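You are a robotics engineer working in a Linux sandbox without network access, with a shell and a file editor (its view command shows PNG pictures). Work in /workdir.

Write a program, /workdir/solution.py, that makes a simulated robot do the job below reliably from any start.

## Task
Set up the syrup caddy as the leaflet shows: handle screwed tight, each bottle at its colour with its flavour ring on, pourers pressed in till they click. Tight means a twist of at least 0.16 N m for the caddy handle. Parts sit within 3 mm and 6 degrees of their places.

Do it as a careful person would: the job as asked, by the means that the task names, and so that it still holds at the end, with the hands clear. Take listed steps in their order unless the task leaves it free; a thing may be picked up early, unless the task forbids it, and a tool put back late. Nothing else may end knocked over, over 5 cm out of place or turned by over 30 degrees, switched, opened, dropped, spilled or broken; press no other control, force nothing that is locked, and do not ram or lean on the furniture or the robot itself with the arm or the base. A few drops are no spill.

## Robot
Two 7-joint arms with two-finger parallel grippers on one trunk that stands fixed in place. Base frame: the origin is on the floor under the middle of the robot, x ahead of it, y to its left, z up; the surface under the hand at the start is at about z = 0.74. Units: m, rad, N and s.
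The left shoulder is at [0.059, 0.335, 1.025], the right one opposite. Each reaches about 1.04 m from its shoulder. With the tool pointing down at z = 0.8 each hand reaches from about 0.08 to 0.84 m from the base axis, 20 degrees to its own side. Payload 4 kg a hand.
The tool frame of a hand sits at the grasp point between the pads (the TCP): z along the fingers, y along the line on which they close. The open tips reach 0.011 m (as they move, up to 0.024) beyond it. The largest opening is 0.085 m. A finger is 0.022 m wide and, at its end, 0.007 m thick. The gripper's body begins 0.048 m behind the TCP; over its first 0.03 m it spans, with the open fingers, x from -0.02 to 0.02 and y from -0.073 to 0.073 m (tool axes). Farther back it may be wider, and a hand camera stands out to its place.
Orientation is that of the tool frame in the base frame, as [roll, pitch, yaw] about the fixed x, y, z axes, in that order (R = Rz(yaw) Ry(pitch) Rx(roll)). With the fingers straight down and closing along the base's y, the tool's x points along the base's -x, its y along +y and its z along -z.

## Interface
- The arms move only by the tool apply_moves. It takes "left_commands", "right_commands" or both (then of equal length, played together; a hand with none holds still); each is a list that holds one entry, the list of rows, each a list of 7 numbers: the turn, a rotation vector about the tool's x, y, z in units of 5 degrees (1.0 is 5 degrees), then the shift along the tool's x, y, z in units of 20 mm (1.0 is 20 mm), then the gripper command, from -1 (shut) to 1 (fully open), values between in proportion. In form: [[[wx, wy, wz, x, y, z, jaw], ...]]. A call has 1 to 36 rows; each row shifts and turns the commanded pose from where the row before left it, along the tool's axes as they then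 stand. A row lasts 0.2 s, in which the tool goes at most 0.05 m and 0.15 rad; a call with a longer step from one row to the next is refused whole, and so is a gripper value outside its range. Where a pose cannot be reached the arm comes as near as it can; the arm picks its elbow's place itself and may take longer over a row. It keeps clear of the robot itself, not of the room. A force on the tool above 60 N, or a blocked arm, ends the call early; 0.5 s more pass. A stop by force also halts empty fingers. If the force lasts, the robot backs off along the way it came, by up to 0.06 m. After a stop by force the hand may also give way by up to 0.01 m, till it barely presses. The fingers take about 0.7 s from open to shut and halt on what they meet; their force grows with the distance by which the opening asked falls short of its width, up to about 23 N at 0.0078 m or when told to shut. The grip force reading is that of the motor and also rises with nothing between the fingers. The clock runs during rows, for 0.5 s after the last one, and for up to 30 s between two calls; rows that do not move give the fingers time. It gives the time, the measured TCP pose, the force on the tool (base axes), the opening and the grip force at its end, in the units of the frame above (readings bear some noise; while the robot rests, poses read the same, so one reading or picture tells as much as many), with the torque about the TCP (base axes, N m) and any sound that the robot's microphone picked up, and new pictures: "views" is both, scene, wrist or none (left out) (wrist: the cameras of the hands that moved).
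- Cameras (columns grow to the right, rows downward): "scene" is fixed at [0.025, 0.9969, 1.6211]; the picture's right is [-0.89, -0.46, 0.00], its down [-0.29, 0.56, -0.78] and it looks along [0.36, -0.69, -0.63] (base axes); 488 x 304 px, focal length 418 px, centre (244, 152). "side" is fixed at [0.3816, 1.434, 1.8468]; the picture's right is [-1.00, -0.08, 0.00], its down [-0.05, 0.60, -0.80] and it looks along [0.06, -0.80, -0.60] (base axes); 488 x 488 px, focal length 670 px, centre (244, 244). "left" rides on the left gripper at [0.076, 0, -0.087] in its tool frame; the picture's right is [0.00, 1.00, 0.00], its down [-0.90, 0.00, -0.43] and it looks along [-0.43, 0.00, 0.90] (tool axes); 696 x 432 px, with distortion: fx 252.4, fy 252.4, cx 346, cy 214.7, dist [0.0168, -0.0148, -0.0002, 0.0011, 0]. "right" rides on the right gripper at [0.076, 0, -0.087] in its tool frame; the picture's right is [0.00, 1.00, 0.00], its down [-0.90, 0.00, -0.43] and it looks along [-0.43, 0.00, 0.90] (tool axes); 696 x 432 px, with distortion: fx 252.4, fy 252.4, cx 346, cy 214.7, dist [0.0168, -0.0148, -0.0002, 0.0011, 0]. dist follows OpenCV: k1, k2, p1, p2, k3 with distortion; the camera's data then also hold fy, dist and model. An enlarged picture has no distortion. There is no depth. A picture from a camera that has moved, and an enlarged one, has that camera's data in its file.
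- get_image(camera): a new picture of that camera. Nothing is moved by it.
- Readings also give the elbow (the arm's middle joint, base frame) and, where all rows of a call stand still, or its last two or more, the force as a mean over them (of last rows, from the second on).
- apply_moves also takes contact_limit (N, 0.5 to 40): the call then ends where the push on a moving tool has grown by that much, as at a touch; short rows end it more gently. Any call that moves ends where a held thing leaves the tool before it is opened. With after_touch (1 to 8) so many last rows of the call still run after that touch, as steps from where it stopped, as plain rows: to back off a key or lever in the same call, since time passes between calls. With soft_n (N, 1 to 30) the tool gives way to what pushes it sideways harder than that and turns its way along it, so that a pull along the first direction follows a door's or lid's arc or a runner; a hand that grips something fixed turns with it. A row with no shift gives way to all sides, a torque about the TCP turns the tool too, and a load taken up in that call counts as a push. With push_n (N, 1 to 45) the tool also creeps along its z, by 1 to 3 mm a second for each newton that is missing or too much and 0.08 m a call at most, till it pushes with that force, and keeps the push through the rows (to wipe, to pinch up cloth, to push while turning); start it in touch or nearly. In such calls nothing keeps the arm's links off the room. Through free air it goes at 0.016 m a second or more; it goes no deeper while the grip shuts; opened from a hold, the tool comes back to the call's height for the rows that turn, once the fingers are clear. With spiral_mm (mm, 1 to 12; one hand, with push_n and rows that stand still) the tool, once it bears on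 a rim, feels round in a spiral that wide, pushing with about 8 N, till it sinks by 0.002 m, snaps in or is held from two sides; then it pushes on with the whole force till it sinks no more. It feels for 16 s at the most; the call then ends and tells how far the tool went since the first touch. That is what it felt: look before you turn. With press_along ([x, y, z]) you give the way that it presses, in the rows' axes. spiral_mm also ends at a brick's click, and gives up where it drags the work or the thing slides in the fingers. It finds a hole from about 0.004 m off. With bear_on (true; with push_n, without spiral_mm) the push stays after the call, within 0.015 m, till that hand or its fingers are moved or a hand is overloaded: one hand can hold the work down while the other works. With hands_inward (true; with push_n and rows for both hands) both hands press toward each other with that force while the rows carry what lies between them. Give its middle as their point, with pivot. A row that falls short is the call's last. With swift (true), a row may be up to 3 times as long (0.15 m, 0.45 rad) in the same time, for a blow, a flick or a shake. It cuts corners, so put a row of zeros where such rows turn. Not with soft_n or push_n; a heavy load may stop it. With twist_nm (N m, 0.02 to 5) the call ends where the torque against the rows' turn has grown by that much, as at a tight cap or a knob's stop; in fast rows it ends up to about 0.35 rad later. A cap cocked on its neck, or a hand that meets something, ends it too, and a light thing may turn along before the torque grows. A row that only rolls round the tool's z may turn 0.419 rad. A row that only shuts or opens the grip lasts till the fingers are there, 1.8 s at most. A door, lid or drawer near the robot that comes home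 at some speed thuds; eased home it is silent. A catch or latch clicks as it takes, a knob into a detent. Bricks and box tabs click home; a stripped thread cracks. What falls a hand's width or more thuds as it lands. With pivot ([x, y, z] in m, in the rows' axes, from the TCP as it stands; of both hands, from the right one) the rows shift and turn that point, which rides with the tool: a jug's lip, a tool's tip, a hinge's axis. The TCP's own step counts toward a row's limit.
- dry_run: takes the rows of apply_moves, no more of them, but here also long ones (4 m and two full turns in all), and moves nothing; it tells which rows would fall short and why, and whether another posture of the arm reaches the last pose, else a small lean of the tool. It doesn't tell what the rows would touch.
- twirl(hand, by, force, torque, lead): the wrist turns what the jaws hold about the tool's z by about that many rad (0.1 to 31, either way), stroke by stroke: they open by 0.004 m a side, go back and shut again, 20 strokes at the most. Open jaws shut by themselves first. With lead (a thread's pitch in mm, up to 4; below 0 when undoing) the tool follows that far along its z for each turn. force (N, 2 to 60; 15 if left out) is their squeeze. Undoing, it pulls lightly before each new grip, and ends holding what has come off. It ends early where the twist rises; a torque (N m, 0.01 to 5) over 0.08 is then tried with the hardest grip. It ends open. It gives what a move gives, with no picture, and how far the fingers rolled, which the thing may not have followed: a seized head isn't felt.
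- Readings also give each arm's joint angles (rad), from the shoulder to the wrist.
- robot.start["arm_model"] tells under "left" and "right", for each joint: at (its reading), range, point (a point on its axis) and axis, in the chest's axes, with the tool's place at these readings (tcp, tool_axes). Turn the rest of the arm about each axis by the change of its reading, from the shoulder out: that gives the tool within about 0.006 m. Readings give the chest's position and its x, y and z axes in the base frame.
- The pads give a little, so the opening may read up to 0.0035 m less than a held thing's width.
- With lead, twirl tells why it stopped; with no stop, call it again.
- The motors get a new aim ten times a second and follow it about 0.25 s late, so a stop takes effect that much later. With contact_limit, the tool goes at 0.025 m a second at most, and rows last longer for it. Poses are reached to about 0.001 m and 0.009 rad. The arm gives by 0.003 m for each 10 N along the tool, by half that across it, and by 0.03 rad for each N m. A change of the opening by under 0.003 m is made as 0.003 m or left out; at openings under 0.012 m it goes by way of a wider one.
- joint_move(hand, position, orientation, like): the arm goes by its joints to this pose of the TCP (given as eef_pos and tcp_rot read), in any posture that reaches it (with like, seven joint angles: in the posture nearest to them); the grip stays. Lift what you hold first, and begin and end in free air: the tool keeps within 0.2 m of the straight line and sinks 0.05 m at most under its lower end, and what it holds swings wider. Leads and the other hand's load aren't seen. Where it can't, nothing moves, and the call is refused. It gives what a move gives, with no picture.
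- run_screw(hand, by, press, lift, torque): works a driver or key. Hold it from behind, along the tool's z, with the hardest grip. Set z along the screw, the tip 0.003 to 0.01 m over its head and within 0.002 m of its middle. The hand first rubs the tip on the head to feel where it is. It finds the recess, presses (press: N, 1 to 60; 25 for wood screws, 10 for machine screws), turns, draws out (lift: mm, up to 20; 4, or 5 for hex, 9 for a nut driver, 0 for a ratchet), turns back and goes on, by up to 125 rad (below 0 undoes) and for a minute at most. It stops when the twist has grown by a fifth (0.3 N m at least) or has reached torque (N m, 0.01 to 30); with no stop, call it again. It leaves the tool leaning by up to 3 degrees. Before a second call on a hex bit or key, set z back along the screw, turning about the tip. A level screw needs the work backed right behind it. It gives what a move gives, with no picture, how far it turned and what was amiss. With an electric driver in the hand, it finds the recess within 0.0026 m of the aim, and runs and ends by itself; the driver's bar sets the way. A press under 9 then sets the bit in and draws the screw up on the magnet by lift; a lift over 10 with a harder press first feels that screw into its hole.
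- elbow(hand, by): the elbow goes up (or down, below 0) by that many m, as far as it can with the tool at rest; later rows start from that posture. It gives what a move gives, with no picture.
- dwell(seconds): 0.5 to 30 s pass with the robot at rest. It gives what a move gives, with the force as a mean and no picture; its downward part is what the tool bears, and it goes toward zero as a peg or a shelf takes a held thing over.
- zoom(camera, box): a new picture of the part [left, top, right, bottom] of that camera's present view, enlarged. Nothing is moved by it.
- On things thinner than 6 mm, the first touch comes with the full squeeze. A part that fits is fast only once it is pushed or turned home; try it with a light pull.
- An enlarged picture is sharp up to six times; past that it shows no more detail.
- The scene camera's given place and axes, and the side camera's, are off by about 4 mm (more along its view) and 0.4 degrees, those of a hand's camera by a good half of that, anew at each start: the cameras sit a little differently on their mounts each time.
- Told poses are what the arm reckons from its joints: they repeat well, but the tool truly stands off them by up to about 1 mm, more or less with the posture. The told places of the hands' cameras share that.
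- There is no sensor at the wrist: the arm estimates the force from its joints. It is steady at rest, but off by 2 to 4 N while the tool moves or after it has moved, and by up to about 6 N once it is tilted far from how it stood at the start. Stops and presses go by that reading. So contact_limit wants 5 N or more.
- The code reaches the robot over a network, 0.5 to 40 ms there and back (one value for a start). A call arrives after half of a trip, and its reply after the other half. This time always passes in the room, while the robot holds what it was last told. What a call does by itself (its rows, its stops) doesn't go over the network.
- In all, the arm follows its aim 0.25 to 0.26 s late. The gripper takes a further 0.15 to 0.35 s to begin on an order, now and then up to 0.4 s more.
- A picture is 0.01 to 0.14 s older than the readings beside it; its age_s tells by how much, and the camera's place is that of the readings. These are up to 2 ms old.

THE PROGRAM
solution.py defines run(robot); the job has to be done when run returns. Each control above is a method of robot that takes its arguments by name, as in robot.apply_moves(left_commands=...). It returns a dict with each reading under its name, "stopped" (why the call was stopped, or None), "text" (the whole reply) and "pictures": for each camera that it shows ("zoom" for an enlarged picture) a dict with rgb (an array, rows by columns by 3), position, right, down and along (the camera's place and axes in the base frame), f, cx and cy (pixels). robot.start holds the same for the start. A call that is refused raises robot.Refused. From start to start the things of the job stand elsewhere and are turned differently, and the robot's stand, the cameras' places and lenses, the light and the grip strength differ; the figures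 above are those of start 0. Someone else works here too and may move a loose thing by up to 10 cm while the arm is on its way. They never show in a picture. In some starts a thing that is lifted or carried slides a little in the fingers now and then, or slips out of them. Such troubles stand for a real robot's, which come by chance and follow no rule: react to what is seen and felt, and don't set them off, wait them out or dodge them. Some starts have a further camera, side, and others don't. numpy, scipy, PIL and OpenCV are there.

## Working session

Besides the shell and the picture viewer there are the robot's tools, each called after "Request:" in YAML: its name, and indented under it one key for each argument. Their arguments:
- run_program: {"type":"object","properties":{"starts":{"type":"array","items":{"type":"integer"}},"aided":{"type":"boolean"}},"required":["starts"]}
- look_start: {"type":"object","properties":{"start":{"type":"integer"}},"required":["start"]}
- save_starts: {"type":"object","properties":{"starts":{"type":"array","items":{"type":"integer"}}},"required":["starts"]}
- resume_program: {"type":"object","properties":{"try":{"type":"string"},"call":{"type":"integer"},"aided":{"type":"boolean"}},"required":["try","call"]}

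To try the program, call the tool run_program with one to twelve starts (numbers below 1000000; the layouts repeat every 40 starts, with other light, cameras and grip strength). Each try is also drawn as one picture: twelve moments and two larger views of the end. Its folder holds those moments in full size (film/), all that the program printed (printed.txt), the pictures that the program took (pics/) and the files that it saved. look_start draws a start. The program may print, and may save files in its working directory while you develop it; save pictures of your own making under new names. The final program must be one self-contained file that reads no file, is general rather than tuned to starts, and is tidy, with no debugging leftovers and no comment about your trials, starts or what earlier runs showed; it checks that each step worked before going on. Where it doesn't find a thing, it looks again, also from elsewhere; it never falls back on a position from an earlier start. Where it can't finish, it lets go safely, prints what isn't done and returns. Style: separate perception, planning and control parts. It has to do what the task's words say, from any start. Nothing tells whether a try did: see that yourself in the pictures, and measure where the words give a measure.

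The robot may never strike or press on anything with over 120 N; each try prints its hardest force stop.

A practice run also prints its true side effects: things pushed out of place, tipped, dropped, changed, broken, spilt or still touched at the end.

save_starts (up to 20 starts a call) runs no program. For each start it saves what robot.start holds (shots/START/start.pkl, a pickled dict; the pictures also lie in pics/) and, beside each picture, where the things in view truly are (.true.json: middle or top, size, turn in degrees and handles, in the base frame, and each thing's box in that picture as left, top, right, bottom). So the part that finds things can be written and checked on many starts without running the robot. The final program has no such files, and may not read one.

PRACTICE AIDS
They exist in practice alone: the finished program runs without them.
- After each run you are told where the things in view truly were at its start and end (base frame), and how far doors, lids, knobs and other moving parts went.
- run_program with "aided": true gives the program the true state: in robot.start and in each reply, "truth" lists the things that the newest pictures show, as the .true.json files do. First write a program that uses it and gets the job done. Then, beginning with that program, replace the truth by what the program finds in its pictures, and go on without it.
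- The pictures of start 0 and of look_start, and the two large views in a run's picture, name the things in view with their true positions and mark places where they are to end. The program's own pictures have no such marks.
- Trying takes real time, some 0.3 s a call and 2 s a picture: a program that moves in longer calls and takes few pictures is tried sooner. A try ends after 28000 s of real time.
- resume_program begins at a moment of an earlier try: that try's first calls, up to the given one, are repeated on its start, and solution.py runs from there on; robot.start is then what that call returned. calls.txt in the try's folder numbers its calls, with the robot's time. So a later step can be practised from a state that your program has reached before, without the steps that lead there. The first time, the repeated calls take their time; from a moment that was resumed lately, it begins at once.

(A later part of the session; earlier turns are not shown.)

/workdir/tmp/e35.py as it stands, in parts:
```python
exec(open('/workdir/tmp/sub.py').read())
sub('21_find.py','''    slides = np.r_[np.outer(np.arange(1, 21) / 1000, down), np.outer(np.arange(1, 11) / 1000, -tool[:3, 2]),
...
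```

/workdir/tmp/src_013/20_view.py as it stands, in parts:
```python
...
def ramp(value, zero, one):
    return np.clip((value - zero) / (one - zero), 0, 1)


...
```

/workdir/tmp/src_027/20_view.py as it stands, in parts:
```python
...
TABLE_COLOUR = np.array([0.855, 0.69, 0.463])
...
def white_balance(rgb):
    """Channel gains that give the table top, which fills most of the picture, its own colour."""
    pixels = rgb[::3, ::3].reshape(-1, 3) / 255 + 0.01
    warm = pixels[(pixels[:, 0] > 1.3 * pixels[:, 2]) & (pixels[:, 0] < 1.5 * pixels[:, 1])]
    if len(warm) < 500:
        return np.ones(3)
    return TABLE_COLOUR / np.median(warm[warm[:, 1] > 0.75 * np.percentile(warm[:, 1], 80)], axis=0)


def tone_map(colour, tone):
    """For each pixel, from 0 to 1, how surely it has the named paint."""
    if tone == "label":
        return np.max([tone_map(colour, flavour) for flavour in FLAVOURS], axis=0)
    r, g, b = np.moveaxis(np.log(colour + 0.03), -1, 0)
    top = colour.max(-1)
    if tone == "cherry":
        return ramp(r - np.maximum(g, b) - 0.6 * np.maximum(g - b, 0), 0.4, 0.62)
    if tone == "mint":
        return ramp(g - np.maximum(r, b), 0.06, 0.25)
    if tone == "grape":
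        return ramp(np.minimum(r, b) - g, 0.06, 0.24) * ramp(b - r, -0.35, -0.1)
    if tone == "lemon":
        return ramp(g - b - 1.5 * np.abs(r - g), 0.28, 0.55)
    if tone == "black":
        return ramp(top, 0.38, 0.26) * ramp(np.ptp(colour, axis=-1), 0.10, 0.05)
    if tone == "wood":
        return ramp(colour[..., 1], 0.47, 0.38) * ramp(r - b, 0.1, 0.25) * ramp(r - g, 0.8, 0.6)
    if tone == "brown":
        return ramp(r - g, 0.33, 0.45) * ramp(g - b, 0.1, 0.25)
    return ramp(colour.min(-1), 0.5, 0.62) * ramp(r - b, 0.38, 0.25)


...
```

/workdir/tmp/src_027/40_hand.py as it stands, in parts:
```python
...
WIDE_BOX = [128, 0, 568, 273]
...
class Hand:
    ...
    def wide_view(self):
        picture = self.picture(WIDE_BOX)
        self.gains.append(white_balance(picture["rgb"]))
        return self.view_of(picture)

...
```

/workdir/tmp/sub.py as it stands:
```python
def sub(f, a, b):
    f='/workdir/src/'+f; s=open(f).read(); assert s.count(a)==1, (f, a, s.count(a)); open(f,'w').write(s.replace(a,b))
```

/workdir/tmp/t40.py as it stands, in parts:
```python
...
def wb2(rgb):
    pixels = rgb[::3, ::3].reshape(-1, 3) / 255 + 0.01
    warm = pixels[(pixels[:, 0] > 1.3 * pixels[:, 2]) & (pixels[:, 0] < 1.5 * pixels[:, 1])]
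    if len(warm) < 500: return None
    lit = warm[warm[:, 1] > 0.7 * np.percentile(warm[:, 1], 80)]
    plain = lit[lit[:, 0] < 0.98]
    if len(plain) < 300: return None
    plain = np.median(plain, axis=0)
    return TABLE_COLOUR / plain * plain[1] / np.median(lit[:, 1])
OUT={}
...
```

```bash
cd /workdir; cat > tmp/e36.py <<'EOF'
exec(open('/workdir/tmp/sub.py').read())
sub('20_view.py','''    """Channel gains that give the table top, which fills most of the picture, its own colour."""
''','''    """Channel gains that give the table top, which fills most of the picture, its own colour.

    The hue is read where the red channel is not clipped.
    """
''')
sub('20_view.py','''    return TABLE_COLOUR / np.median(warm[warm[:, 1] > 0.75 * np.percentile(warm[:, 1], 80)], axis=0)
''','''    lit = warm[warm[:, 1] > 0.7 * np.percentile(warm[:, 1], 80)]
    unclipped = lit[lit[:, 0] < 0.98]
    hue = np.median(unclipped if len(unclipped) > 300 else lit, axis=0)
    return TABLE_COLOUR / hue * hue[1] / np.median(lit[:, 1])
''')
sub('20_view.py','''        return ramp(top, 0.38, 0.26) * ramp(np.ptp(colour, axis=-1), 0.10, 0.05)
''','''        in_glare = ramp(top, 0.55, 0.4) * ramp(np.ptp([r, g, b], axis=0), 0.5, 0.35)
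        return np.maximum(ramp(top, 0.38, 0.26) * ramp(np.ptp(colour, axis=-1), 0.10, 0.05), 0.4 * in_glare)
''')
sub('40_hand.py','''        picture = self.picture(WIDE_BOX)
        self.gains.append(white_balance(picture["rgb"]))
''','''        """A view of the table; the first few, which cover all of it, set the colour balance."""
        picture = self.picture(WIDE_BOX)
        if len(self.gains) < 5:
            self.gains.append(white_balance(picture["rgb"]))
''')
EOF
python3 tmp/e36.py; awk '/= bottle cherry/{f=1} /= ring mint/{f=0} f' runs/027_start29/log.txt | grep -v "route" | cut -c1-185 | head -90
```

```text
 532.5 #191  > _advance =================== bottle cherry
 550.8 #196   = _close_look cherry bottle bottle/che m0.81 [0.4078 0.2764 0.7627] t90 h-177 ERR[-1.2  1.4  0.7] t90 y184 
 550.8 #196   = transfer right h0.104 at [0.346 0.268 0.775] lean 53 cam+0.7 out [0.    0.    0.048] -> caddy [0.536 0.006 0.761] 
 550.8 #196   > pick cherry bottle
 571.0 #201    = followed bottle/che m0.77 [0.4061 0.2743 0.7627] t90 h-176 ERR[-2.9 -0.7  0.7] t90 y184 d[-1.7 -2.1 -0.1] 
 575.1 #204    . apply r {'contact_limit': 7} [0.3445 0.2653 0.7747] F [0.9, -0.4, 1.0] Tz -0.04 w 0.0368 0.2 
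 575.9 #205    . apply r {'contact_limit': 7} [0.3437 0.2664 0.7761] F [1.2, -0.7, -0.3] Tz -0.07 w 0.0368 0.0 
 578.8 #208    = fit_held bottle/che m0.59 [0.397  0.2816 0.7854] t64 h-167 ERR[-5.  -0.4 -0.6] t62 y197 d[-51.1   1.8  22. ] 27.8deg 
 578.8 #208   > put 
 578.8 #208    = placing right h0.104 at [0.526 0.008 0.886] lean 11 cam-0.2 out [-0.008 -0.008  0.063] 
 591.6 #213    = fit_held bottle/che m0.49 [ 0.5495 -0.0079  0.9009] t26 h167 ERR[-2.5  0.1 15.9] t34 y13 d[-51.3  -0.8 -15.6] 26.3deg 
 591.6 #214    = followed caddy/lab m0.90 [0.531  0.1016 0.7629] t0 h-0 ERR[1.  1.6 0.9] t0 y0 d[ 1.1 -0.1 -0. ] 
 591.6 #214    = placing right h0.104 at [0.53  0.007 0.875] lean 15 cam+0.3 out [-0.008 -0.008  0.063] 
 594.5 #216    = fit_held bottle/che m0.48 [ 0.536  -0.0039  0.8863] t8 h10 ERR[12.  -1.9 20.3] t7 y17 d[-12.7   0.1  -8.3] 7.8deg 
 594.5 #217    = followed caddy/lab m0.91 [0.5304 0.1014 0.7629] t0 h-0 ERR[0.4 1.4 0.9] t0 y0 d[-0.6 -0.2  0. ] 
 596.9 #218    . apply r {'contact_limit': 9} [0.5297 0.0054 0.9141] F [-2.4, -0.5, 4.5] Tz -0.05 w 0.025 28.1 
 597.6 #219    . apply r {'contact_limit': 9} [0.5304 0.0064 0.9145] F [-3.0, -3.2, 8.7] Tz 0.04 w 0.025 27.5 
 598.6 #220    . apply r {'contact_limit': 9} [0.5305 0.0059 0.9143] F [-0.3, -2.5, 13.3] Tz 0.19 w 0.025 28.0 
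 599.3 #221    . apply r {'contact_limit': 9} [0.5297 0.007  0.914 ] F [-1.4, -3.5, 17.7] Tz 0.21 w 0.025 27.7 
 599.3 #222    = fit_held bottle/che m0.48 [0.5372 0.0057 0.86  ] t0 h10 ERR[14.2 -2.3 18. ] t1 y18 d[-0.5  0.1 -0.2] 0.2deg 
 599.3 #223    = followed caddy/lab m0.85 [0.5302 0.1006 0.7631] t0 h-0 ERR[0.2 0.6 1.1] t0 y0 d[-0.2 -0.8  0.2] 
 601.1 #224    . apply r {'contact_limit': 7} [0.529  0.0061 0.9038] F [-0.2, -3.2, 18.1] Tz 0.12 w 0.025 27.8 
 601.8 #225    . apply r {'contact_limit': 7} [0.529  0.0061 0.9018] F [-0.3, -1.9, 17.4] Tz 0.19 w 0.025 27.7 
 602.6 #226    . apply r {'contact_limit': 7} [0.529  0.0061 0.9016] F [-0.2, -0.4, 16.3] Tz 0.21 w 0.025 28.7 
 603.3 #227    . apply r {'contact_limit': 7} [0.529  0.0061 0.9016] F [0.1, -0.2, 14.8] Tz 0.19 w 0.025 27.7 
 604.9 #228    . apply r {'contact_limit': 7} [0.5286 0.0055 0.8977] F [-0.6, -0.5, -2.5] Tz 0.01 w 0.025 27.6 stopped in row 5 (right hand): touch
 606.3 #229    . apply r {'contact_limit': 7} [0.5275 0.005  0.8979] F [-1.4, 0.6, -2.5] Tz 0.02 w 0.025 27.5 stopped in row 4 (right hand): touch
 606.3 #229    = _lower 24.9 mm 
 623.4 #230    . apply r {'push_n': 9, 'spiral_mm': 4} [0.5279 0.0056 0.8965] F [-2.0, -1.1, 5.5] Tz 0.19 w 0.025 28.0 the right tool went since the first touch: [0.0002, 0.0008, -0.001
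 624.8 #231    . apply r {'contact_limit': 7} [0.5285 0.0056 0.8968] F [-1.1, 0.9, -1.5] Tz 0.09 w 0.025 27.2 stopped in row 4 (right hand): touch
 624.8 #231    = _lower 23.8 mm 
 625.7 #233    = fit_held bottle/che m0.53 [0.537  0.0032 0.8625] t1 h9 ERR[18.  -3.8  6.5] t2 y20 d[ 0.3 -0.  -6.1] 0.3deg 
 625.7 #234    = followed caddy/lab m0.82 [0.5301 0.1007 0.7633] t0 h-0 ERR[0.1 0.7 1.3] t0 y0 d[-0.   0.1  0.2] 
 627.5 #235    . apply r {'contact_limit': 7} [0.5265 0.0062 0.8971] F [0.7, -0.4, -0.7] Tz 0.0 w 0.025 27.7 
 628.9 #236    . apply r {'contact_limit': 7} [0.5274 0.0064 0.8966] F [-0.2, -0.6, -1.8] Tz 0.14 w 0.025 27.7 stopped in row 4 (right hand): touch
 628.9 #236    = _lower 29.2 mm 
 646.0 #237    . apply r {'push_n': 9, 'spiral_mm': 4} [0.5274 0.0085 0.8965] F [0.5, -1.7, 4.8] Tz 0.09 w 0.0243 28.0 the right tool went since the first touch: [0.0, 0.0018, -0.0001]
 647.4 #238    . apply r {'contact_limit': 7} [0.5273 0.0085 0.8966] F [-0.1, 1.2, -2.4] Tz 0.11 w 0.0243 27.5 stopped in row 4 (right hand): touch
 647.4 #238    = _lower 29.2 mm 
 648.1 #240    = fit_held bottle/che m0.56 [0.5366 0.0071 0.8571] t0 h10 ERR[17.6 -2.9  6.1] t2 y23 d[0.2 0.4 0.1] 0.5deg 
 648.1 #241    = followed caddy/lab m0.81 [0.53   0.1008 0.7635] t0 h-0 ERR[-0.   0.8  1.5] t0 y0 d[-0.2  0.1  0.1] 
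 649.7 #242    . apply r {'contact_limit': 7} [0.5269 0.0062 0.8972] F [-0.6, 0.6, -2.5] Tz 0.11 w 0.0243 27.8 
 651.1 #243    . apply r {'contact_limit': 7} [0.527  0.0064 0.8965] F [-0.4, -0.7, -2.4] Tz 0.01 w 0.0243 27.7 stopped in row 5 (right hand): touch
 651.1 #243    = _lower 29.0 mm 
 668.4 #244    . apply r {'push_n': 9, 'spiral_mm': 4} [0.5274 0.0066 0.896 ] F [0.7, 0.1, 5.0] Tz -0.16 w 0.024 27.8 the right tool went since the first touch: [0.0003, 0.0003, -0.0002
 669.7 #245    . apply r {'contact_limit': 7} [0.5273 0.0065 0.8961] F [0.2, -0.2, -1.2] Tz 0.0 w 0.024 28.1 stopped in row 4 (right hand): touch
 669.7 #245    = _lower 28.6 mm 
 670.4 #246    !! TROUBLE in put the cherry bottle would not go in
 670.4 #246  > make_safe 
 670.4 #246   > set_down 
 672.8 #247   . apply r {'contact_limit': 9} [0.5264 0.0062 0.9456] F [-0.5, 0.6, -2.5] Tz 0.02 w 0.024 27.5 
 672.8 #247   > set_down 
 672.8 #247    = placing NONE 
 672.8 #247    = placing NONE 
 672.8 #247    = placing NONE 
 672.8 #247    = placing NONE 
 672.8 #247    = placing NONE 
 672.8 #247    = placing NONE 
 690.0 #251    . apply r {'contact_limit': 9} [ 0.3561 -0.1085  1.0496] F [0.7, -0.4, -2.8] Tz 0.08 w 0.024 27.8 
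 698.9 #252    . apply r {'contact_limit': 7} [ 0.3568 -0.1087  0.8546] F [-0.8, -0.8, -2.9] Tz -0.04 w 0.024 27.8 stopped in row 21 (right hand): touch
 702.5 #255  > _advance =================== bottle cherry
 713.7 #259   = _close_look cherry bottle bottle/che m0.81 [ 0.3496 -0.1405  0.7985] t0 h12 ERR[0.6 0.5 0.5] t0 y-59 
 713.7 #259   = transfer left h0.104 at [ 0.35  -0.141  0.858] lean 0 cam-0.0 out [0.    0.    0.045] -> caddy [0.536 0.005 0.761] 
 713.7 #259   > pick cherry bottle
 724.3 #263    . apply l {'contact_limit': 9} [ 0.3497 -0.1403  0.8948] F [-1.3, -1.6, 1.5] Tz -0.01 w 0.0368 0.0 
 724.3 #264    = followed bottle/che m0.77 [ 0.3493 -0.1413  0.7985] t0 h12 ERR[ 0.3 -0.3  0.5] t0 y-59 d[-0.2 -0.8 -0. ] 
 727.3 #266    . apply l {'contact_limit': 7} [ 0.3493 -0.1414  0.8577] F [-1.2, -1.6, 1.4] Tz 0.02 w 0.0368 0.1 
 730.0 #269    = fit_held bottle/che m0.85 [ 0.3493 -0.1415  0.8361] t0 h12 ERR[ 0.3 -0.5  1.1] t0 y-59 d[-0.2  0.2  0. ] 0.2deg 
 730.0 #269   > put 
 730.0 #269    = placing left h0.104 at [0.536 0.005 0.879] lean 0 cam+0.0 out [-0.008 -0.008  0.063] 
 732.1 #271    = fit_held bottle/che m0.76 [ 0.5284 -0.0037  0.8823] t0 h30 ERR[ 0.4 -0.7  0.3] t0 y-41 d[ 0.1 -0.6  0.3] 0.0deg 
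 732.1 #272    = followed caddy/lab m0.91 [0.5303 0.1    0.7634] t0 h-0 ERR[0.3 0.  1.4] t0 y0 d[ 0.3 -0.8 -0.1] 
 734.5 #273    . apply l {'contact_limit': 9} [0.5364 0.0036 0.9164] F [-1.0, -1.8, -2.6] Tz 0.05 w 0.025 27.8 
 734.5 #274    = fit_held bottle/che m0.81 [0.5363 0.0031 0.8563] t0 h29 ERR[0.3 0.1 0.3] t1 y-42 d[0.3 0.5 0.5] 0.2deg 
 734.5 #275    = followed caddy/lab m0.92 [0.5304 0.0997 0.7633] t0 h-0 ERR[ 0.4 -0.3  1.3] t0 y0 d[ 0.1 -0.3 -0.1] 
 736.1 #276    . apply l {'contact_limit': 7} [0.5372 0.0044 0.9094] F [-0.3, -1.9, -2.5] Tz -0.13 w 0.025 28.1 
 740.7 #277    . apply l {'contact_limit': 7} [0.537  0.0043 0.8785] F [0.5, -2.9, -2.0] Tz -0.04 w 0.025 28.1 stopped in row 20 (left hand): touch
 740.7 #277    = _lower -0.7 mm 
 743.2 #280   = followed bottle/che m0.81 [0.5364 0.0037 0.8191] t0 h-0 ERR[ 0.4 -0.3  1.1] t0 y-42 d[-0.5  0.1 -0. ] 
 743.2 #280   = _shows_seated True 
```

```bash
cd /workdir; awk '/= bottle mint/{f=1} /= bottle lemon/{f=0} f' runs/027_start33/log.txt | grep -v "\. apply" | cut -c1-185 | head -50
```

```text
 335.4 #79   > _advance =================== bottle mint
 336.3 #80    = route 2 legs 
 350.1 #85    = _close_look mint bottle bottle/min m0.80 [0.4941 0.3935 0.7625] t90 h-163 ERR[-0.9  0.5  0.5] t90 y17 
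 350.1 #85    = transfer NONE 
 350.1 #85    = transfer right h0.104 at [0.44  0.377 0.771] lean 50 cam+0.8 out [0.    0.    0.048] -> TABLE [0.47  0.132 0.74 ] 
 350.1 #85    > pick mint bottle
 361.8 #87     = route NONE 
 361.8 #87     !! TROUBLE in pick no free way was found for the arm
 361.8 #87   > make_safe 
 361.8 #87    > set_down 
 361.8 #87    > set_down 
 361.8 #87   > _advance =================== bottle mint
 374.2 #91    = _close_look mint bottle bottle/min m0.82 [0.494  0.3936 0.7625] t90 h-163 ERR[-1.   0.6  0.5] t90 y17 
 374.2 #91    = transfer NONE 
 374.2 #91    = transfer left h0.056 at [0.493 0.391 0.774] lean 18 cam-0.3 out [0.    0.    0.056] -> TABLE [0.47  0.252 0.74 ] 
 374.2 #91    > pick mint bottle
 387.7 #95     = followed bottle/min m0.78 [0.4943 0.3936 0.7624] t90 h-163 ERR[-0.7  0.6  0.4] t90 y17 d[ 0.2 -0.  -0.1] 
 395.1 #101    = fit_held bottle/min m0.70 [0.4949 0.3932 0.8097] t90 h-163 ERR[-1.1  0.2 -0.3] t90 y17 d[-0.1 -0.1  0.9] 0.6deg 
 395.1 #101   > put 
 395.1 #101    = placing left h0.056 at [0.469 0.264 0.799] lean 74 cam+1.0 out [0.    0.    0.022] 
 395.1 #101    = route 2 legs 
 402.0 #104    = fit_held bottle/min m0.73 [0.4687 0.2523 0.8189] t0 h-70 ERR[-1.3  1.3 -0.1] t0 y133 d[-1.1  1.5 -0. ] 0.2deg 
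 403.1 #106    = fit_held bottle/min m0.73 [0.4708 0.2517 0.8109] t0 h-70 ERR[-1.2  0.7 -2.1] t0 y133 d[-1.  -0.2  0.9] 0.1deg 
 407.7 #110    = _lower -1.8 mm 
 409.8 #112  > _advance =================== bottle mint
 411.2 #113   = route 2 legs 
 428.0 #118   = _close_look mint bottle bottle/min m0.81 [0.4722 0.2528 0.7984] t0 h-70 ERR[0.2 0.8 0.4] t0 y133 
 428.0 #118   = transfer left h0.104 at [0.472 0.253 0.858] lean 0 cam+0.0 out [0.    0.    0.045] -> caddy [0.637 0.142 0.76 ] 
 428.0 #118   > pick mint bottle
 435.4 #122    = followed bottle/min m0.82 [0.4702 0.251  0.7984] t0 h-70 ERR[-1.8 -1.   0.4] t0 y133 d[-2.  -1.8 -0. ] 
 441.0 #127    = fit_held bottle/min m0.86 [0.4694 0.251  0.8362] t0 h-70 ERR[-1.6 -1.   0.2] t0 y133 d[-0.3 -0.2 -0.1] 0.1deg 
 441.0 #127   > put 
 441.0 #127    = placing left h0.104 at [0.637 0.142 0.877] lean 0 cam+0.0 out [0.    0.021 0.056] 
 441.0 #127    = route 2 legs 
 446.1 #130    = fit_held bottle/min m0.75 [0.6372 0.1639 0.8726] t0 h-10 ERR[ 0.2 -2.1 -0.4] t0 y192 d[ 0.2 -0.7  0.5] 0.2deg 
 446.1 #131    = followed caddy/lab m0.89 [0.629  0.0993 0.7623] t0 h-1 ERR[-1.  -0.7  0.3] t0 y0 d[-0.9 -2.6  0.3] 
 448.4 #133    = fit_held bottle/min m0.78 [0.6361 0.139  0.8565] t0 h-11 ERR[ 0.1 -2.  -0.5] t0 y192 d[0.2 0.1 0.6] 0.1deg 
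 448.4 #134    = followed caddy/lab m0.89 [0.6292 0.0995 0.7627] t0 h-1 ERR[-0.8 -0.5  0.7] t0 y0 d[0.3 0.1 0.4] 
 456.4 #139    = _lower -1.2 mm 
 458.9 #142   = followed bottle/min m0.82 [0.6362 0.1398 0.8187] t0 h-1 ERR[-0.8 -1.2  0.7] t0 y192 d[-0.4  0.4 -0. ] 
 458.9 #142   = _shows_seated True 
```

```bash
cd /workdir; ls; ls src; wc -l src/*.py; cat src/00_head.py src/10_shapes.py src/11_things.py
```

```text
__pycache__
dev
pics
runs
shots
solution.py
src
start0
tmp
00_head.py
10_shapes.py
11_things.py
20_view.py
21_find.py
22_scene.py
30_arm.py
31_space.py
32_plan.py
40_hand.py
41_scout.py
42_handler.py
50_job.py
   104 src/00_head.py
   180 src/10_shapes.py
   137 src/11_things.py
   266 src/20_view.py
   229 src/21_find.py
    87 src/22_scene.py
    81 src/30_arm.py
   171 src/31_space.py
   230 src/32_plan.py
   214 src/40_hand.py
   146 src/41_scout.py
   193 src/42_handler.py
   212 src/50_job.py
  2250 total
"""Set up the syrup caddy: handle, bottles, flavour rings, pourers."""
import contextlib
import copy
import functools
import itertools
import re
from dataclasses import dataclass

import cv2
import numpy as np
from scipy.sparse.csgraph import dijkstra
from scipy.spatial.transform import Rotation


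# ======================================================================================
# Geometry
# ======================================================================================

X, Y, Z = np.eye(3)
DOWN = np.diag([-1.0, 1.0, -1.0])
TABLE_Z = 0.74
rad = np.radians


def unit(v):
    v = np.asarray(v, float)
    return v / np.maximum(np.linalg.norm(v, axis=-1, keepdims=True), 1e-12)


def turn(vector):
    """Rotation matrices for rotation vectors of any leading shape."""
    vector = np.asarray(vector, float)
    return Rotation.from_rotvec(vector.reshape(-1, 3)).as_matrix().reshape(vector.shape + (3,))


def turn_vector(matrix):
    return Rotation.from_matrix(matrix.reshape(-1, 3, 3)).as_rotvec().reshape(matrix.shape[:-1])


def about(axis, angle):
    return turn(np.asarray(angle, float)[..., None] * axis)


def frame(position=(0.0, 0.0, 0.0), axes=np.eye(3)):
    """Homogeneous transforms from positions and rotation matrices."""
    position = np.asarray(position, float)
    out = np.zeros(np.broadcast_shapes(position.shape[:-1], axes.shape[:-2]) + (4, 4))
    out[..., :3, :3], out[..., :3, 3], out[..., 3, 3] = axes, position, 1.0
    return out


def inverse(pose):
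    axes = np.swapaxes(pose[..., :3, :3], -1, -2)
    return frame(-(axes @ pose[..., :3, 3:])[..., 0], axes)


def place(pose, points):
    """Points given in a frame, in that frame's parent."""
    points = np.asarray(points, float)
    if points.ndim == 1:
        return pose[..., :3, :3] @ points + pose[..., :3, 3]
    return points @ np.swapaxes(pose[..., :3, :3], -1, -2) + pose[..., None, :3, 3]


def shifted(pose, offset):
    return frame(pose[..., :3, 3] + offset, pose[..., :3, :3])


def spun(pose, angle):
    """A pose turned about its own z."""
    return pose @ frame(axes=about(Z, angle))


def swing_to(start, end):
    """The shortest rotation that takes one direction to another."""
    axis = np.cross(start, end)
    return turn(unit(axis) * np.arctan2(np.linalg.norm(axis), np.dot(start, end)))


def wrapped(angle):
    return (angle + np.pi) % (2 * np.pi) - np.pi


def tilt_of(pose):
    return np.arccos(np.clip(pose[..., 2, 2], -1.0, 1.0))


def ramp(value, zero, one):
    return np.clip((value - zero) / (one - zero), 0, 1)


def heading_of(vector):
    return np.arctan2(vector[..., 1], vector[..., 0])


def lattice(reach, step, heights=(0.0,)):
    xs, ys = (np.arange(-int(r / step + 0.5), int(r / step + 0.5) + 1) * step for r in np.broadcast_to(reach, 2))
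    return np.array(list(itertools.product(xs, ys, heights)))


def gap(a, b):
    """Distance and angle between two poses."""
    angle = np.linalg.norm(turn_vector(a[:3, :3].T @ b[:3, :3]))
    return np.linalg.norm(a[:3, 3] - b[:3, 3]), angle


class Solid:
    """A union of boxes and of (hollow) cones, each with a paint.

    A size is (half x, half y, half z, unused) for a box and (bottom radius, top radius,
    half height, bore radius) for a cone.  A style says which outlines a block shows: "full",
    "upper" (all but the outer lower rim), "foot" (sides and that rim), "top" (sides and outer
    upper rim), "sides" (no rims), "line" (one bright thin circle) or "none".
    """

    def __init__(self, frames, sizes, cones, paints, styles):
        self.frames, self.sizes = np.asarray(frames, float), np.asarray(sizes, float)
        self.cones, self.paints, self.styles = np.asarray(cones), np.asarray(paints), np.asarray(styles)
        self.fields = self.frames, self.sizes, self.cones, self.paints, self.styles
        self.centres = self.frames[:, :3, 3]
        self.bounds = np.linalg.norm(self.sizes[:, :3], axis=1)

    @staticmethod
    def union(solids):
        return Solid(*(np.concatenate(column) for column in zip(*(s.fields for s in solids))))

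    def at(self, pose):
        return Solid(pose @ self.frames, *self.fields[1:])

    def only(self, chosen):
        return Solid(*(column[chosen] for column in self.fields))

    def _local(self, points):
        return (points - self.centres[:, None]) @ self.frames[:, :3, :3]

    def _distances(self, x, y, z):
        a, b, half, bore = self.sizes.T[:, :, None]
        cones, radius = self.cones[:, None], np.sqrt(x * x + y * y)
        wall = (a + b) / 2 + (b - a) / 2 * np.clip(z / half, -1, 1)
        u = np.where(cones, radius - wall, np.abs(x) - a)
        v = np.where(cones, bore - radius, np.abs(y) - b)
        w = np.abs(z) - half
        outside = np.sqrt(np.maximum(u, 0) ** 2 + np.maximum(v, 0) ** 2 + np.maximum(w, 0) ** 2)
        return outside + np.minimum(np.maximum(np.maximum(u, v), w), 0)

    def distances(self, points):
        """Signed distances, blocks by points."""
        return self._distances(*np.moveaxis(self._local(points), -1, 0))

    def least_gaps(self, balls, cap):
        """For sets of balls (sets, balls, x y z radius): how near each set comes, up to a cap."""
        half = np.where(self.cones[:, None], self.sizes[:, :2].max(1, keepdims=True), self.sizes[:, :2])
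        extents = (np.abs(self.frames[:, :3, :3]) @ np.c_[half, self.sizes[:, 2]][..., None])[..., 0]
        low, high = (self.centres - extents).min(0), (self.centres + extents).max(0)
        near = True
        for axis in range(3):
            near = near & (np.abs(balls[..., axis] - (low + high)[axis] / 2) - balls[..., 3]
                           < (high - low)[axis] / 2 + cap)
        gaps = np.full(balls.shape[:2], cap)
        if near.any():
            gaps[near] = self.distances(balls[near][:, :3]).min(0) - balls[near][:, 3]
        return np.minimum(gaps.min(1), cap)

    def first_hits(self, eye, rays):
        """For unit rays from an eye: how far they get, and the paint that they meet."""
        if not len(self.sizes):
            return np.full(len(rays), np.inf), np.full(len(rays), "")
        ox, oy, oz = np.moveaxis(self._local(eye[None]), -1, 0)
        dx, dy, dz = np.moveaxis(rays @ self.frames[:, :3, :3] + 1e-12, -1, 0)
        a, b, half, bore = self.sizes.T[:, :, None]
        slope, reach = (b - a) / (2 * half), []
        for radius, growth, origin, step, size in (((a + b) / 2 + slope * oz, slope * dz, ox, dx, a),
                                                   (bore, 0.0, oy, dy, b)):
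            p = dx * dx + dy * dy - growth * growth + 1e-15
            q = ox * dx + oy * dy - radius * growth
            root = np.sqrt(np.maximum(q * q - p * (ox * ox + oy * oy - radius * radius), 0))
            reach += [np.where(self.cones[:, None], (s * root - q) / p, (s * size - origin) / step)
                      for s in (-1, 1)]
        reach = np.array(reach + [(s * half - oz) / dz for s in (-1, 1)])
        met = (self._distances(ox + reach * dx, oy + reach * dy, oz + reach * dz) < 1e-6) & (reach > 0)
        reach = np.where(met, reach, np.inf).min(0)
        return reach.min(0), np.where(np.isfinite(reach.min(0)), self.paints[reach.argmin(0)], "")

    def surface(self, spacing):
        """Points on the outer faces."""
        found = []
        for pose, (a, b, half, _), is_cone in zip(self.frames, self.sizes, self.cones):
            if is_cone:
                angles = np.linspace(0, 2 * np.pi, max(6, int(7 * max(a, b) / spacing)), endpoint=False)
                z, angles = (g.ravel() for g in np.meshgrid(spread(half, spacing), angles))
                radius = (a + b) / 2 + (b - a) / 2 * z / half
                points = np.c_[radius * np.cos(angles), radius * np.sin(angles), z]
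            else:
                points = np.array(list(itertools.product(*(spread(s, spacing) for s in (a, b, half)))))
                points = points[np.isclose(np.abs(points), (a, b, half)).any(1)]
            found.append(place(pose, points))
        return np.concatenate(found)


def spread(half, spacing):
    return np.linspace(-half, half, max(2, int(round(2 * half / spacing)) + 1))


def between(half, spacing):
    steps = spread(half, spacing)
    return (steps[1:] + steps[:-1]) / 2


def box(xs, ys, zs, paint, style="full"):
    corners = np.array([xs, ys, zs], float)
    return Solid([frame(corners.mean(1))], [[*np.ptp(corners, axis=1) / 2, 0]], [False], [paint], [style])


def rod(start, end, radii, paint, style="full", bore=-1.0):
    line = np.subtract(end, start)
    pose = frame(np.add(start, end) / 2, swing_to(Z, unit(line)))
    sizes = [*np.broadcast_to(radii, 2), np.linalg.norm(line) / 2, bore]
    return Solid([pose], [sizes], [True], [paint], [style])


def cone(low, high, radii, paint, style="full", bore=-1.0, at=(0.0, 0.0)):
    return rod((*at, low), (*at, high), radii, paint, style, bore)


EDGE, LINE, FILL = range(3)


class Model:
    """The shape of a thing, the paint by which it is told, and samples of its looks."""

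    def __init__(self, kind, blocks, tone, spacing, middle=0.0):
        self.kind, self.tone, self.solid = kind, tone, Solid.union(blocks)
        self.middle, self.skin = middle * Z, self.solid.surface(2 * spacing)
        self.hull = self.solid.only(np.isin(self.solid.paints, ("syrup",), invert=True)).surface(0.008)
        self.radius = np.linalg.norm(self.skin - self.middle, axis=1).max()
        marks, sides = [], []
        for index, (pose, size, is_cone, paint, style) in enumerate(zip(*self.solid.fields)):
            sample = self._cone_marks if is_cone else self._box_marks
            marks += [(*place(pose, point), *pose[:3, :3] @ way, index, role)
                      for point, way, role in sample(size, style, spacing, paint == tone)]
            if is_cone and style not in ("line", "none"):
                sides += [(index, z, side) for side in (-1, 1) for z in between(size[2], spacing)]
        self.marks, self.sides = np.array(marks), np.array(sides).reshape(-1, 3)

    @staticmethod
    def _cone_marks(size, style, spacing, toned):
        a, b, half, bore = size
        rims = [(b, half), (bore, half), (bore, -half), (a, -half)]
        rims = {"full": rims, "upper": rims[:3], "foot": rims[3:], "top": rims[:1]}.get(style, [])
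        circles = [(*rim, EDGE) for rim in rims] + [(a, 0.0, LINE)] * (style == "line")
        if toned and style in ("full", "upper", "sides"):
            circles += [((a + b) / 2, z, FILL) for z in between(half, 4 * spacing)]
            circles += [((r + max(bore, 0)) / 2, z, FILL) for r, z in ((a, -half), (b, half))]
        for radius, z, role in circles:
            step = spacing * (2 if role == FILL else 1)
            for angle in np.arange(0.1, 2 * np.pi, step / radius) if radius > 0 else ():
                way = np.array([np.cos(angle), np.sin(angle), 0.0])
                yield radius * way + z * Z, np.cross(Z, way), role

    @staticmethod
    def _box_marks(size, style, spacing, _):
        for axis, u, v in itertools.product(range(3), (-1, 1), (-1, 1)):
            for along in between(size[axis], spacing) if style == "full" and size[axis] > spacing / 4 else ():
                point = np.roll([along, u * size[(axis + 1) % 3], v * size[(axis + 2) % 3]], axis)
                yield point, np.eye(3)[axis], EDGE

    def resting(self, spot, axes, level):
        """The pose with these axes that has the middle over a spot and the lowest point at a level."""
        above = -((self.skin - self.middle) @ axes[2]).min()
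        return frame(np.r_[spot[:2], level + above] - axes @ self.middle, axes)

    def outline(self, eye):
        """Points, directions, blocks and roles of the samples for an eye, in the model's frame."""
        index, z, side = self.sides[:, 0].astype(int), self.sides[:, 1], self.sides[:, 2]
        poses, (a, b, half, _) = self.solid.frames[index], self.solid.sizes[index].T
        local, slope = place(inverse(poses), eye), (b - a) / (2 * half)
        cosine = ((a + b) / 2 + slope * local[:, 2]) / (np.hypot(local[:, 0], local[:, 1]) + 1e-9)
        angle = heading_of(local) + side * np.arccos(np.clip(cosine, -1, 1))
        out = np.c_[np.cos(angle), np.sin(angle), 0 * angle]
        points = out * ((a + b) / 2 + slope * z)[:, None] + z[:, None] * Z
        points, ways = ((poses[:, :3, :3] @ v[..., None])[..., 0] for v in (points, out * slope[:, None] + Z))
        silhouettes = np.c_[points + poses[:, :3, 3], ways, index, np.full(len(index), EDGE)]
        rows = np.r_[self.marks, silhouettes[np.abs(cosine) < 1]]
        return rows[:, :3], rows[:, 3:6], rows[:, 6].astype(int), rows[:, 7].astype(int)


# ======================================================================================
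# The things of the job (lengths in m; a part's frame is at its foot, z along its axis)
# ======================================================================================

FLAVOURS = ("grape", "mint", "lemon", "cherry")
CUP_PLACES = (0.096, 0.040, -0.040, -0.096)
CUP_FLOOR, CUP_RIM, STUD_TOP = 0.020, 0.044, 0.032
BOTTLE_TOP, RING_SEAT, STEM = 0.116, 0.0825, 0.017
BOARD_TOP, BOARD_HALVES = 0.011, (0.1, 0.105)
HOLDERS = [(0.055, y) for y in (-0.081, -0.027, 0.027, 0.081)]
SPOUT = np.array([(0.0, 0.0, 0.034), (-0.0004, 0.0, 0.052), (-0.0039, 0.0, 0.0625), (-0.009, 0.0, 0.0712)])


def bottle_model(flavour):
    blocks = [cone(0.0, 0.0785, 0.022, "glass", "sides"),
              cone(0.0785, RING_SEAT, (0.022, 0.0135), "glass", "none"),
              cone(RING_SEAT, BOTTLE_TOP - 0.001, 0.0123, "glass", "sides", bore=0.0085),
              cone(BOTTLE_TOP - 0.001, BOTTLE_TOP, (0.0123, 0.0115), "glass", "top", bore=0.0085),
              cone(0.0028, 0.079, 0.0198, "syrup"),
              cone(0.066, 0.0775, 0.0218, "syrup", "none"),
              cone(0.0265, 0.0677, 0.0223, flavour, "sides"),
              cone(0.0282, 0.0292, 0.0224, flavour, "line"),
              cone(0.0650, 0.0660, 0.0224, flavour, "line")]
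    return Model("bottle", blocks, flavour, 0.003, 0.0471)


def ring_model(flavour):
    """The bore widens at the underside."""
    blocks = [cone(0.0, 0.0048, 0.0205, flavour, "foot", 0.0195), cone(0.0048, 0.015, 0.0205, flavour, "upper", 0.013)]
    return Model("ring", blocks, flavour, 0.0025, 0.0075)


def spout_end():
    """The bent part of a pourer's spout; its mouth counts double in a fit."""
    mouth = rod(SPOUT[3] - 1e-5 * unit(SPOUT[3] - SPOUT[2]), SPOUT[3], 0.0026, "steel", "top")
    return [rod(SPOUT[1], SPOUT[2], (0.0036, 0.003), "steel", "sides"),
            rod(SPOUT[2], SPOUT[3], (0.003, 0.0026), "steel", "sides"), mouth, mouth]


def pourer_model(with_end):
    body = [cone(0.0, 0.0014, (0.0063, 0.0077), "black"),
            cone(0.0014, STEM, 0.0077, "black", "sides"),
            cone(STEM, 0.0272, 0.0148, "black"),
            cone(0.0272, 0.029, (0.0148, 0.0122), "black", "sides"),
            cone(0.029, 0.034, (0.012, 0.0042), "steel"),
            rod(SPOUT[0], SPOUT[1], (0.0042, 0.0036), "steel", "sides")]
    return Model("pourer", body + spout_end() * with_end, "black", 0.002, 0.022)


def handle_model():
    """The foot counts threefold in a fit: it is small, and it is what has to meet the stud."""
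    foot = cone(0.0, 0.0105, 0.011, "steel")
    blocks = [cone(0.0105, 0.015, (0.011, 0.007), "steel", "sides"),
              cone(0.015, 0.126, 0.005, "steel", "sides"),
              cone(0.126, 0.132, (0.011, 0.0155), "brown", "sides"),
              cone(0.132, 0.153, 0.0155, "brown", "sides"),
              cone(0.153, 0.160, (0.0155, 0.011), "brown")]
    return Model("handle", [foot] * 3 + blocks, "brown", 0.003, 0.143)


def caddy_model():
    """Its frame is on the table under the stud; the labels lie toward -x."""
    blocks = [box((-0.05, 0.036), (-0.126, 0.126), (0.0, 0.0185), "wood"),
              cone(0.0185, STUD_TOP, 0.003, "steel")]
    for y in CUP_PLACES:
        blocks += [cone(0.0185, CUP_RIM, 0.0256, "steel", "none", 0.0228, (0.0, y)),
                   cone(CUP_RIM, CUP_RIM + 0.0001, 0.0248, "steel", "line", 0.0245, (0.0, y)),
                   box((-0.045, -0.030), (y - 0.0237, y + 0.0237), (0.0185, 0.0187), "label")]
    return Model("caddy", blocks, "label", 0.005, 0.03)


def board_model(with_holders):
    fittings = [cone(BOARD_TOP, 0.029, 0.0125, "tan", bore=0.0085, at=at) for at in HOLDERS]
    fittings = fittings if with_holders else [cone(BOARD_TOP, 0.025, 0.0025, "steel", "none")]
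    plank = box(*np.outer(BOARD_HALVES, (-1, 1)), (0.0, BOARD_TOP), "wood")
    return Model("board", [plank] + fittings, "wood", 0.008)


def leaflet_model():
    """Its frame is at the middle of its lower edge; it leans back on a prop."""
    sheet = box((0.0, 0.002), (-0.21, 0.21), (0.0, 0.297), "white").at(frame(axes=about(Y, rad(27))))
    return Model("leaflet", [sheet, box((0.02, 0.19), (-0.21, 0.21), (0.0, 0.03), "white", "none")], "white", 0.012)


BOTTLES = {flavour: bottle_model(flavour) for flavour in FLAVOURS}
RINGS = {flavour: ring_model(flavour) for flavour in FLAVOURS}
POURER, POURER_BODY = pourer_model(True), pourer_model(False)
SPOUT_END = Model("spout", spout_end(), "black", 0.001, 0.06)
HANDLE, CADDY, LEAFLET = handle_model(), caddy_model(), leaflet_model()
BOTTLE_BOARD, POURER_BOARD = board_model(False), board_model(True)


@dataclass(eq=False)
class Thing:
    """A thing on the table, and how well its model matched the pictures (0 to 1)."""

    model: Model
    pose: np.ndarray
    match: float = 0.0

    @property
    def solid(self):
        return self.model.solid.at(self.pose)

    @property
    def middle(self):
        return place(self.pose, self.model.middle)


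# Edges of one pad of the open hand in the tool frame: start, end, and the way to the darker side.
PAD_EDGES = [((0.011, 0.0439, -0.0253), (0.011, 0.0439, 0.007), -Y),
             ((0.011, 0.049, -0.0253), (0.011, 0.049, -0.001), Y),
             ((0.011, 0.0439, -0.0263), (0.011, 0.049, -0.0263), -Z),
             ((-0.011, 0.0425, -0.0253), (-0.011, 0.0425, 0.006), X),
             ((-0.006, 0.0425, 0.011), (0.006, 0.0425, 0.011), -Z)]


def tip_depth(opening):
    """How far the finger tips reach beyond the TCP."""
    return np.sqrt(0.05715**2 - (opening / 2 - 0.0053) ** 2) - 0.03238


def gripper_blocks(opening):
    """Pads, finger backs, links and palm, in the tool frame."""
    half, tip = opening / 2, tip_depth(opening)
    blocks = [box((-0.02, 0.02), (-0.04, 0.04), (-0.08, -0.05), "hand", "none")]
    for side in (-1, 1):
        blocks += [box((-0.011, 0.011), side * np.array([half, half + 0.007]), (tip - 0.0375, tip), "black"),
                   box((-0.008, 0.008), side * np.array([half + 0.007, half + 0.0135]),
                       (tip - 0.04, tip - 0.005), "black", "none"),
                   box((-0.0195, 0.0195), side * np.array([half, half + 0.032]),
                       (tip - 0.056, tip - 0.038), "black", "none"),
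                   box((-0.0195, 0.0195), side * np.array([half, 0.06 + 0.3 * half]),
                       (-0.11, tip - 0.056), "hand", "none")]
    return blocks
```

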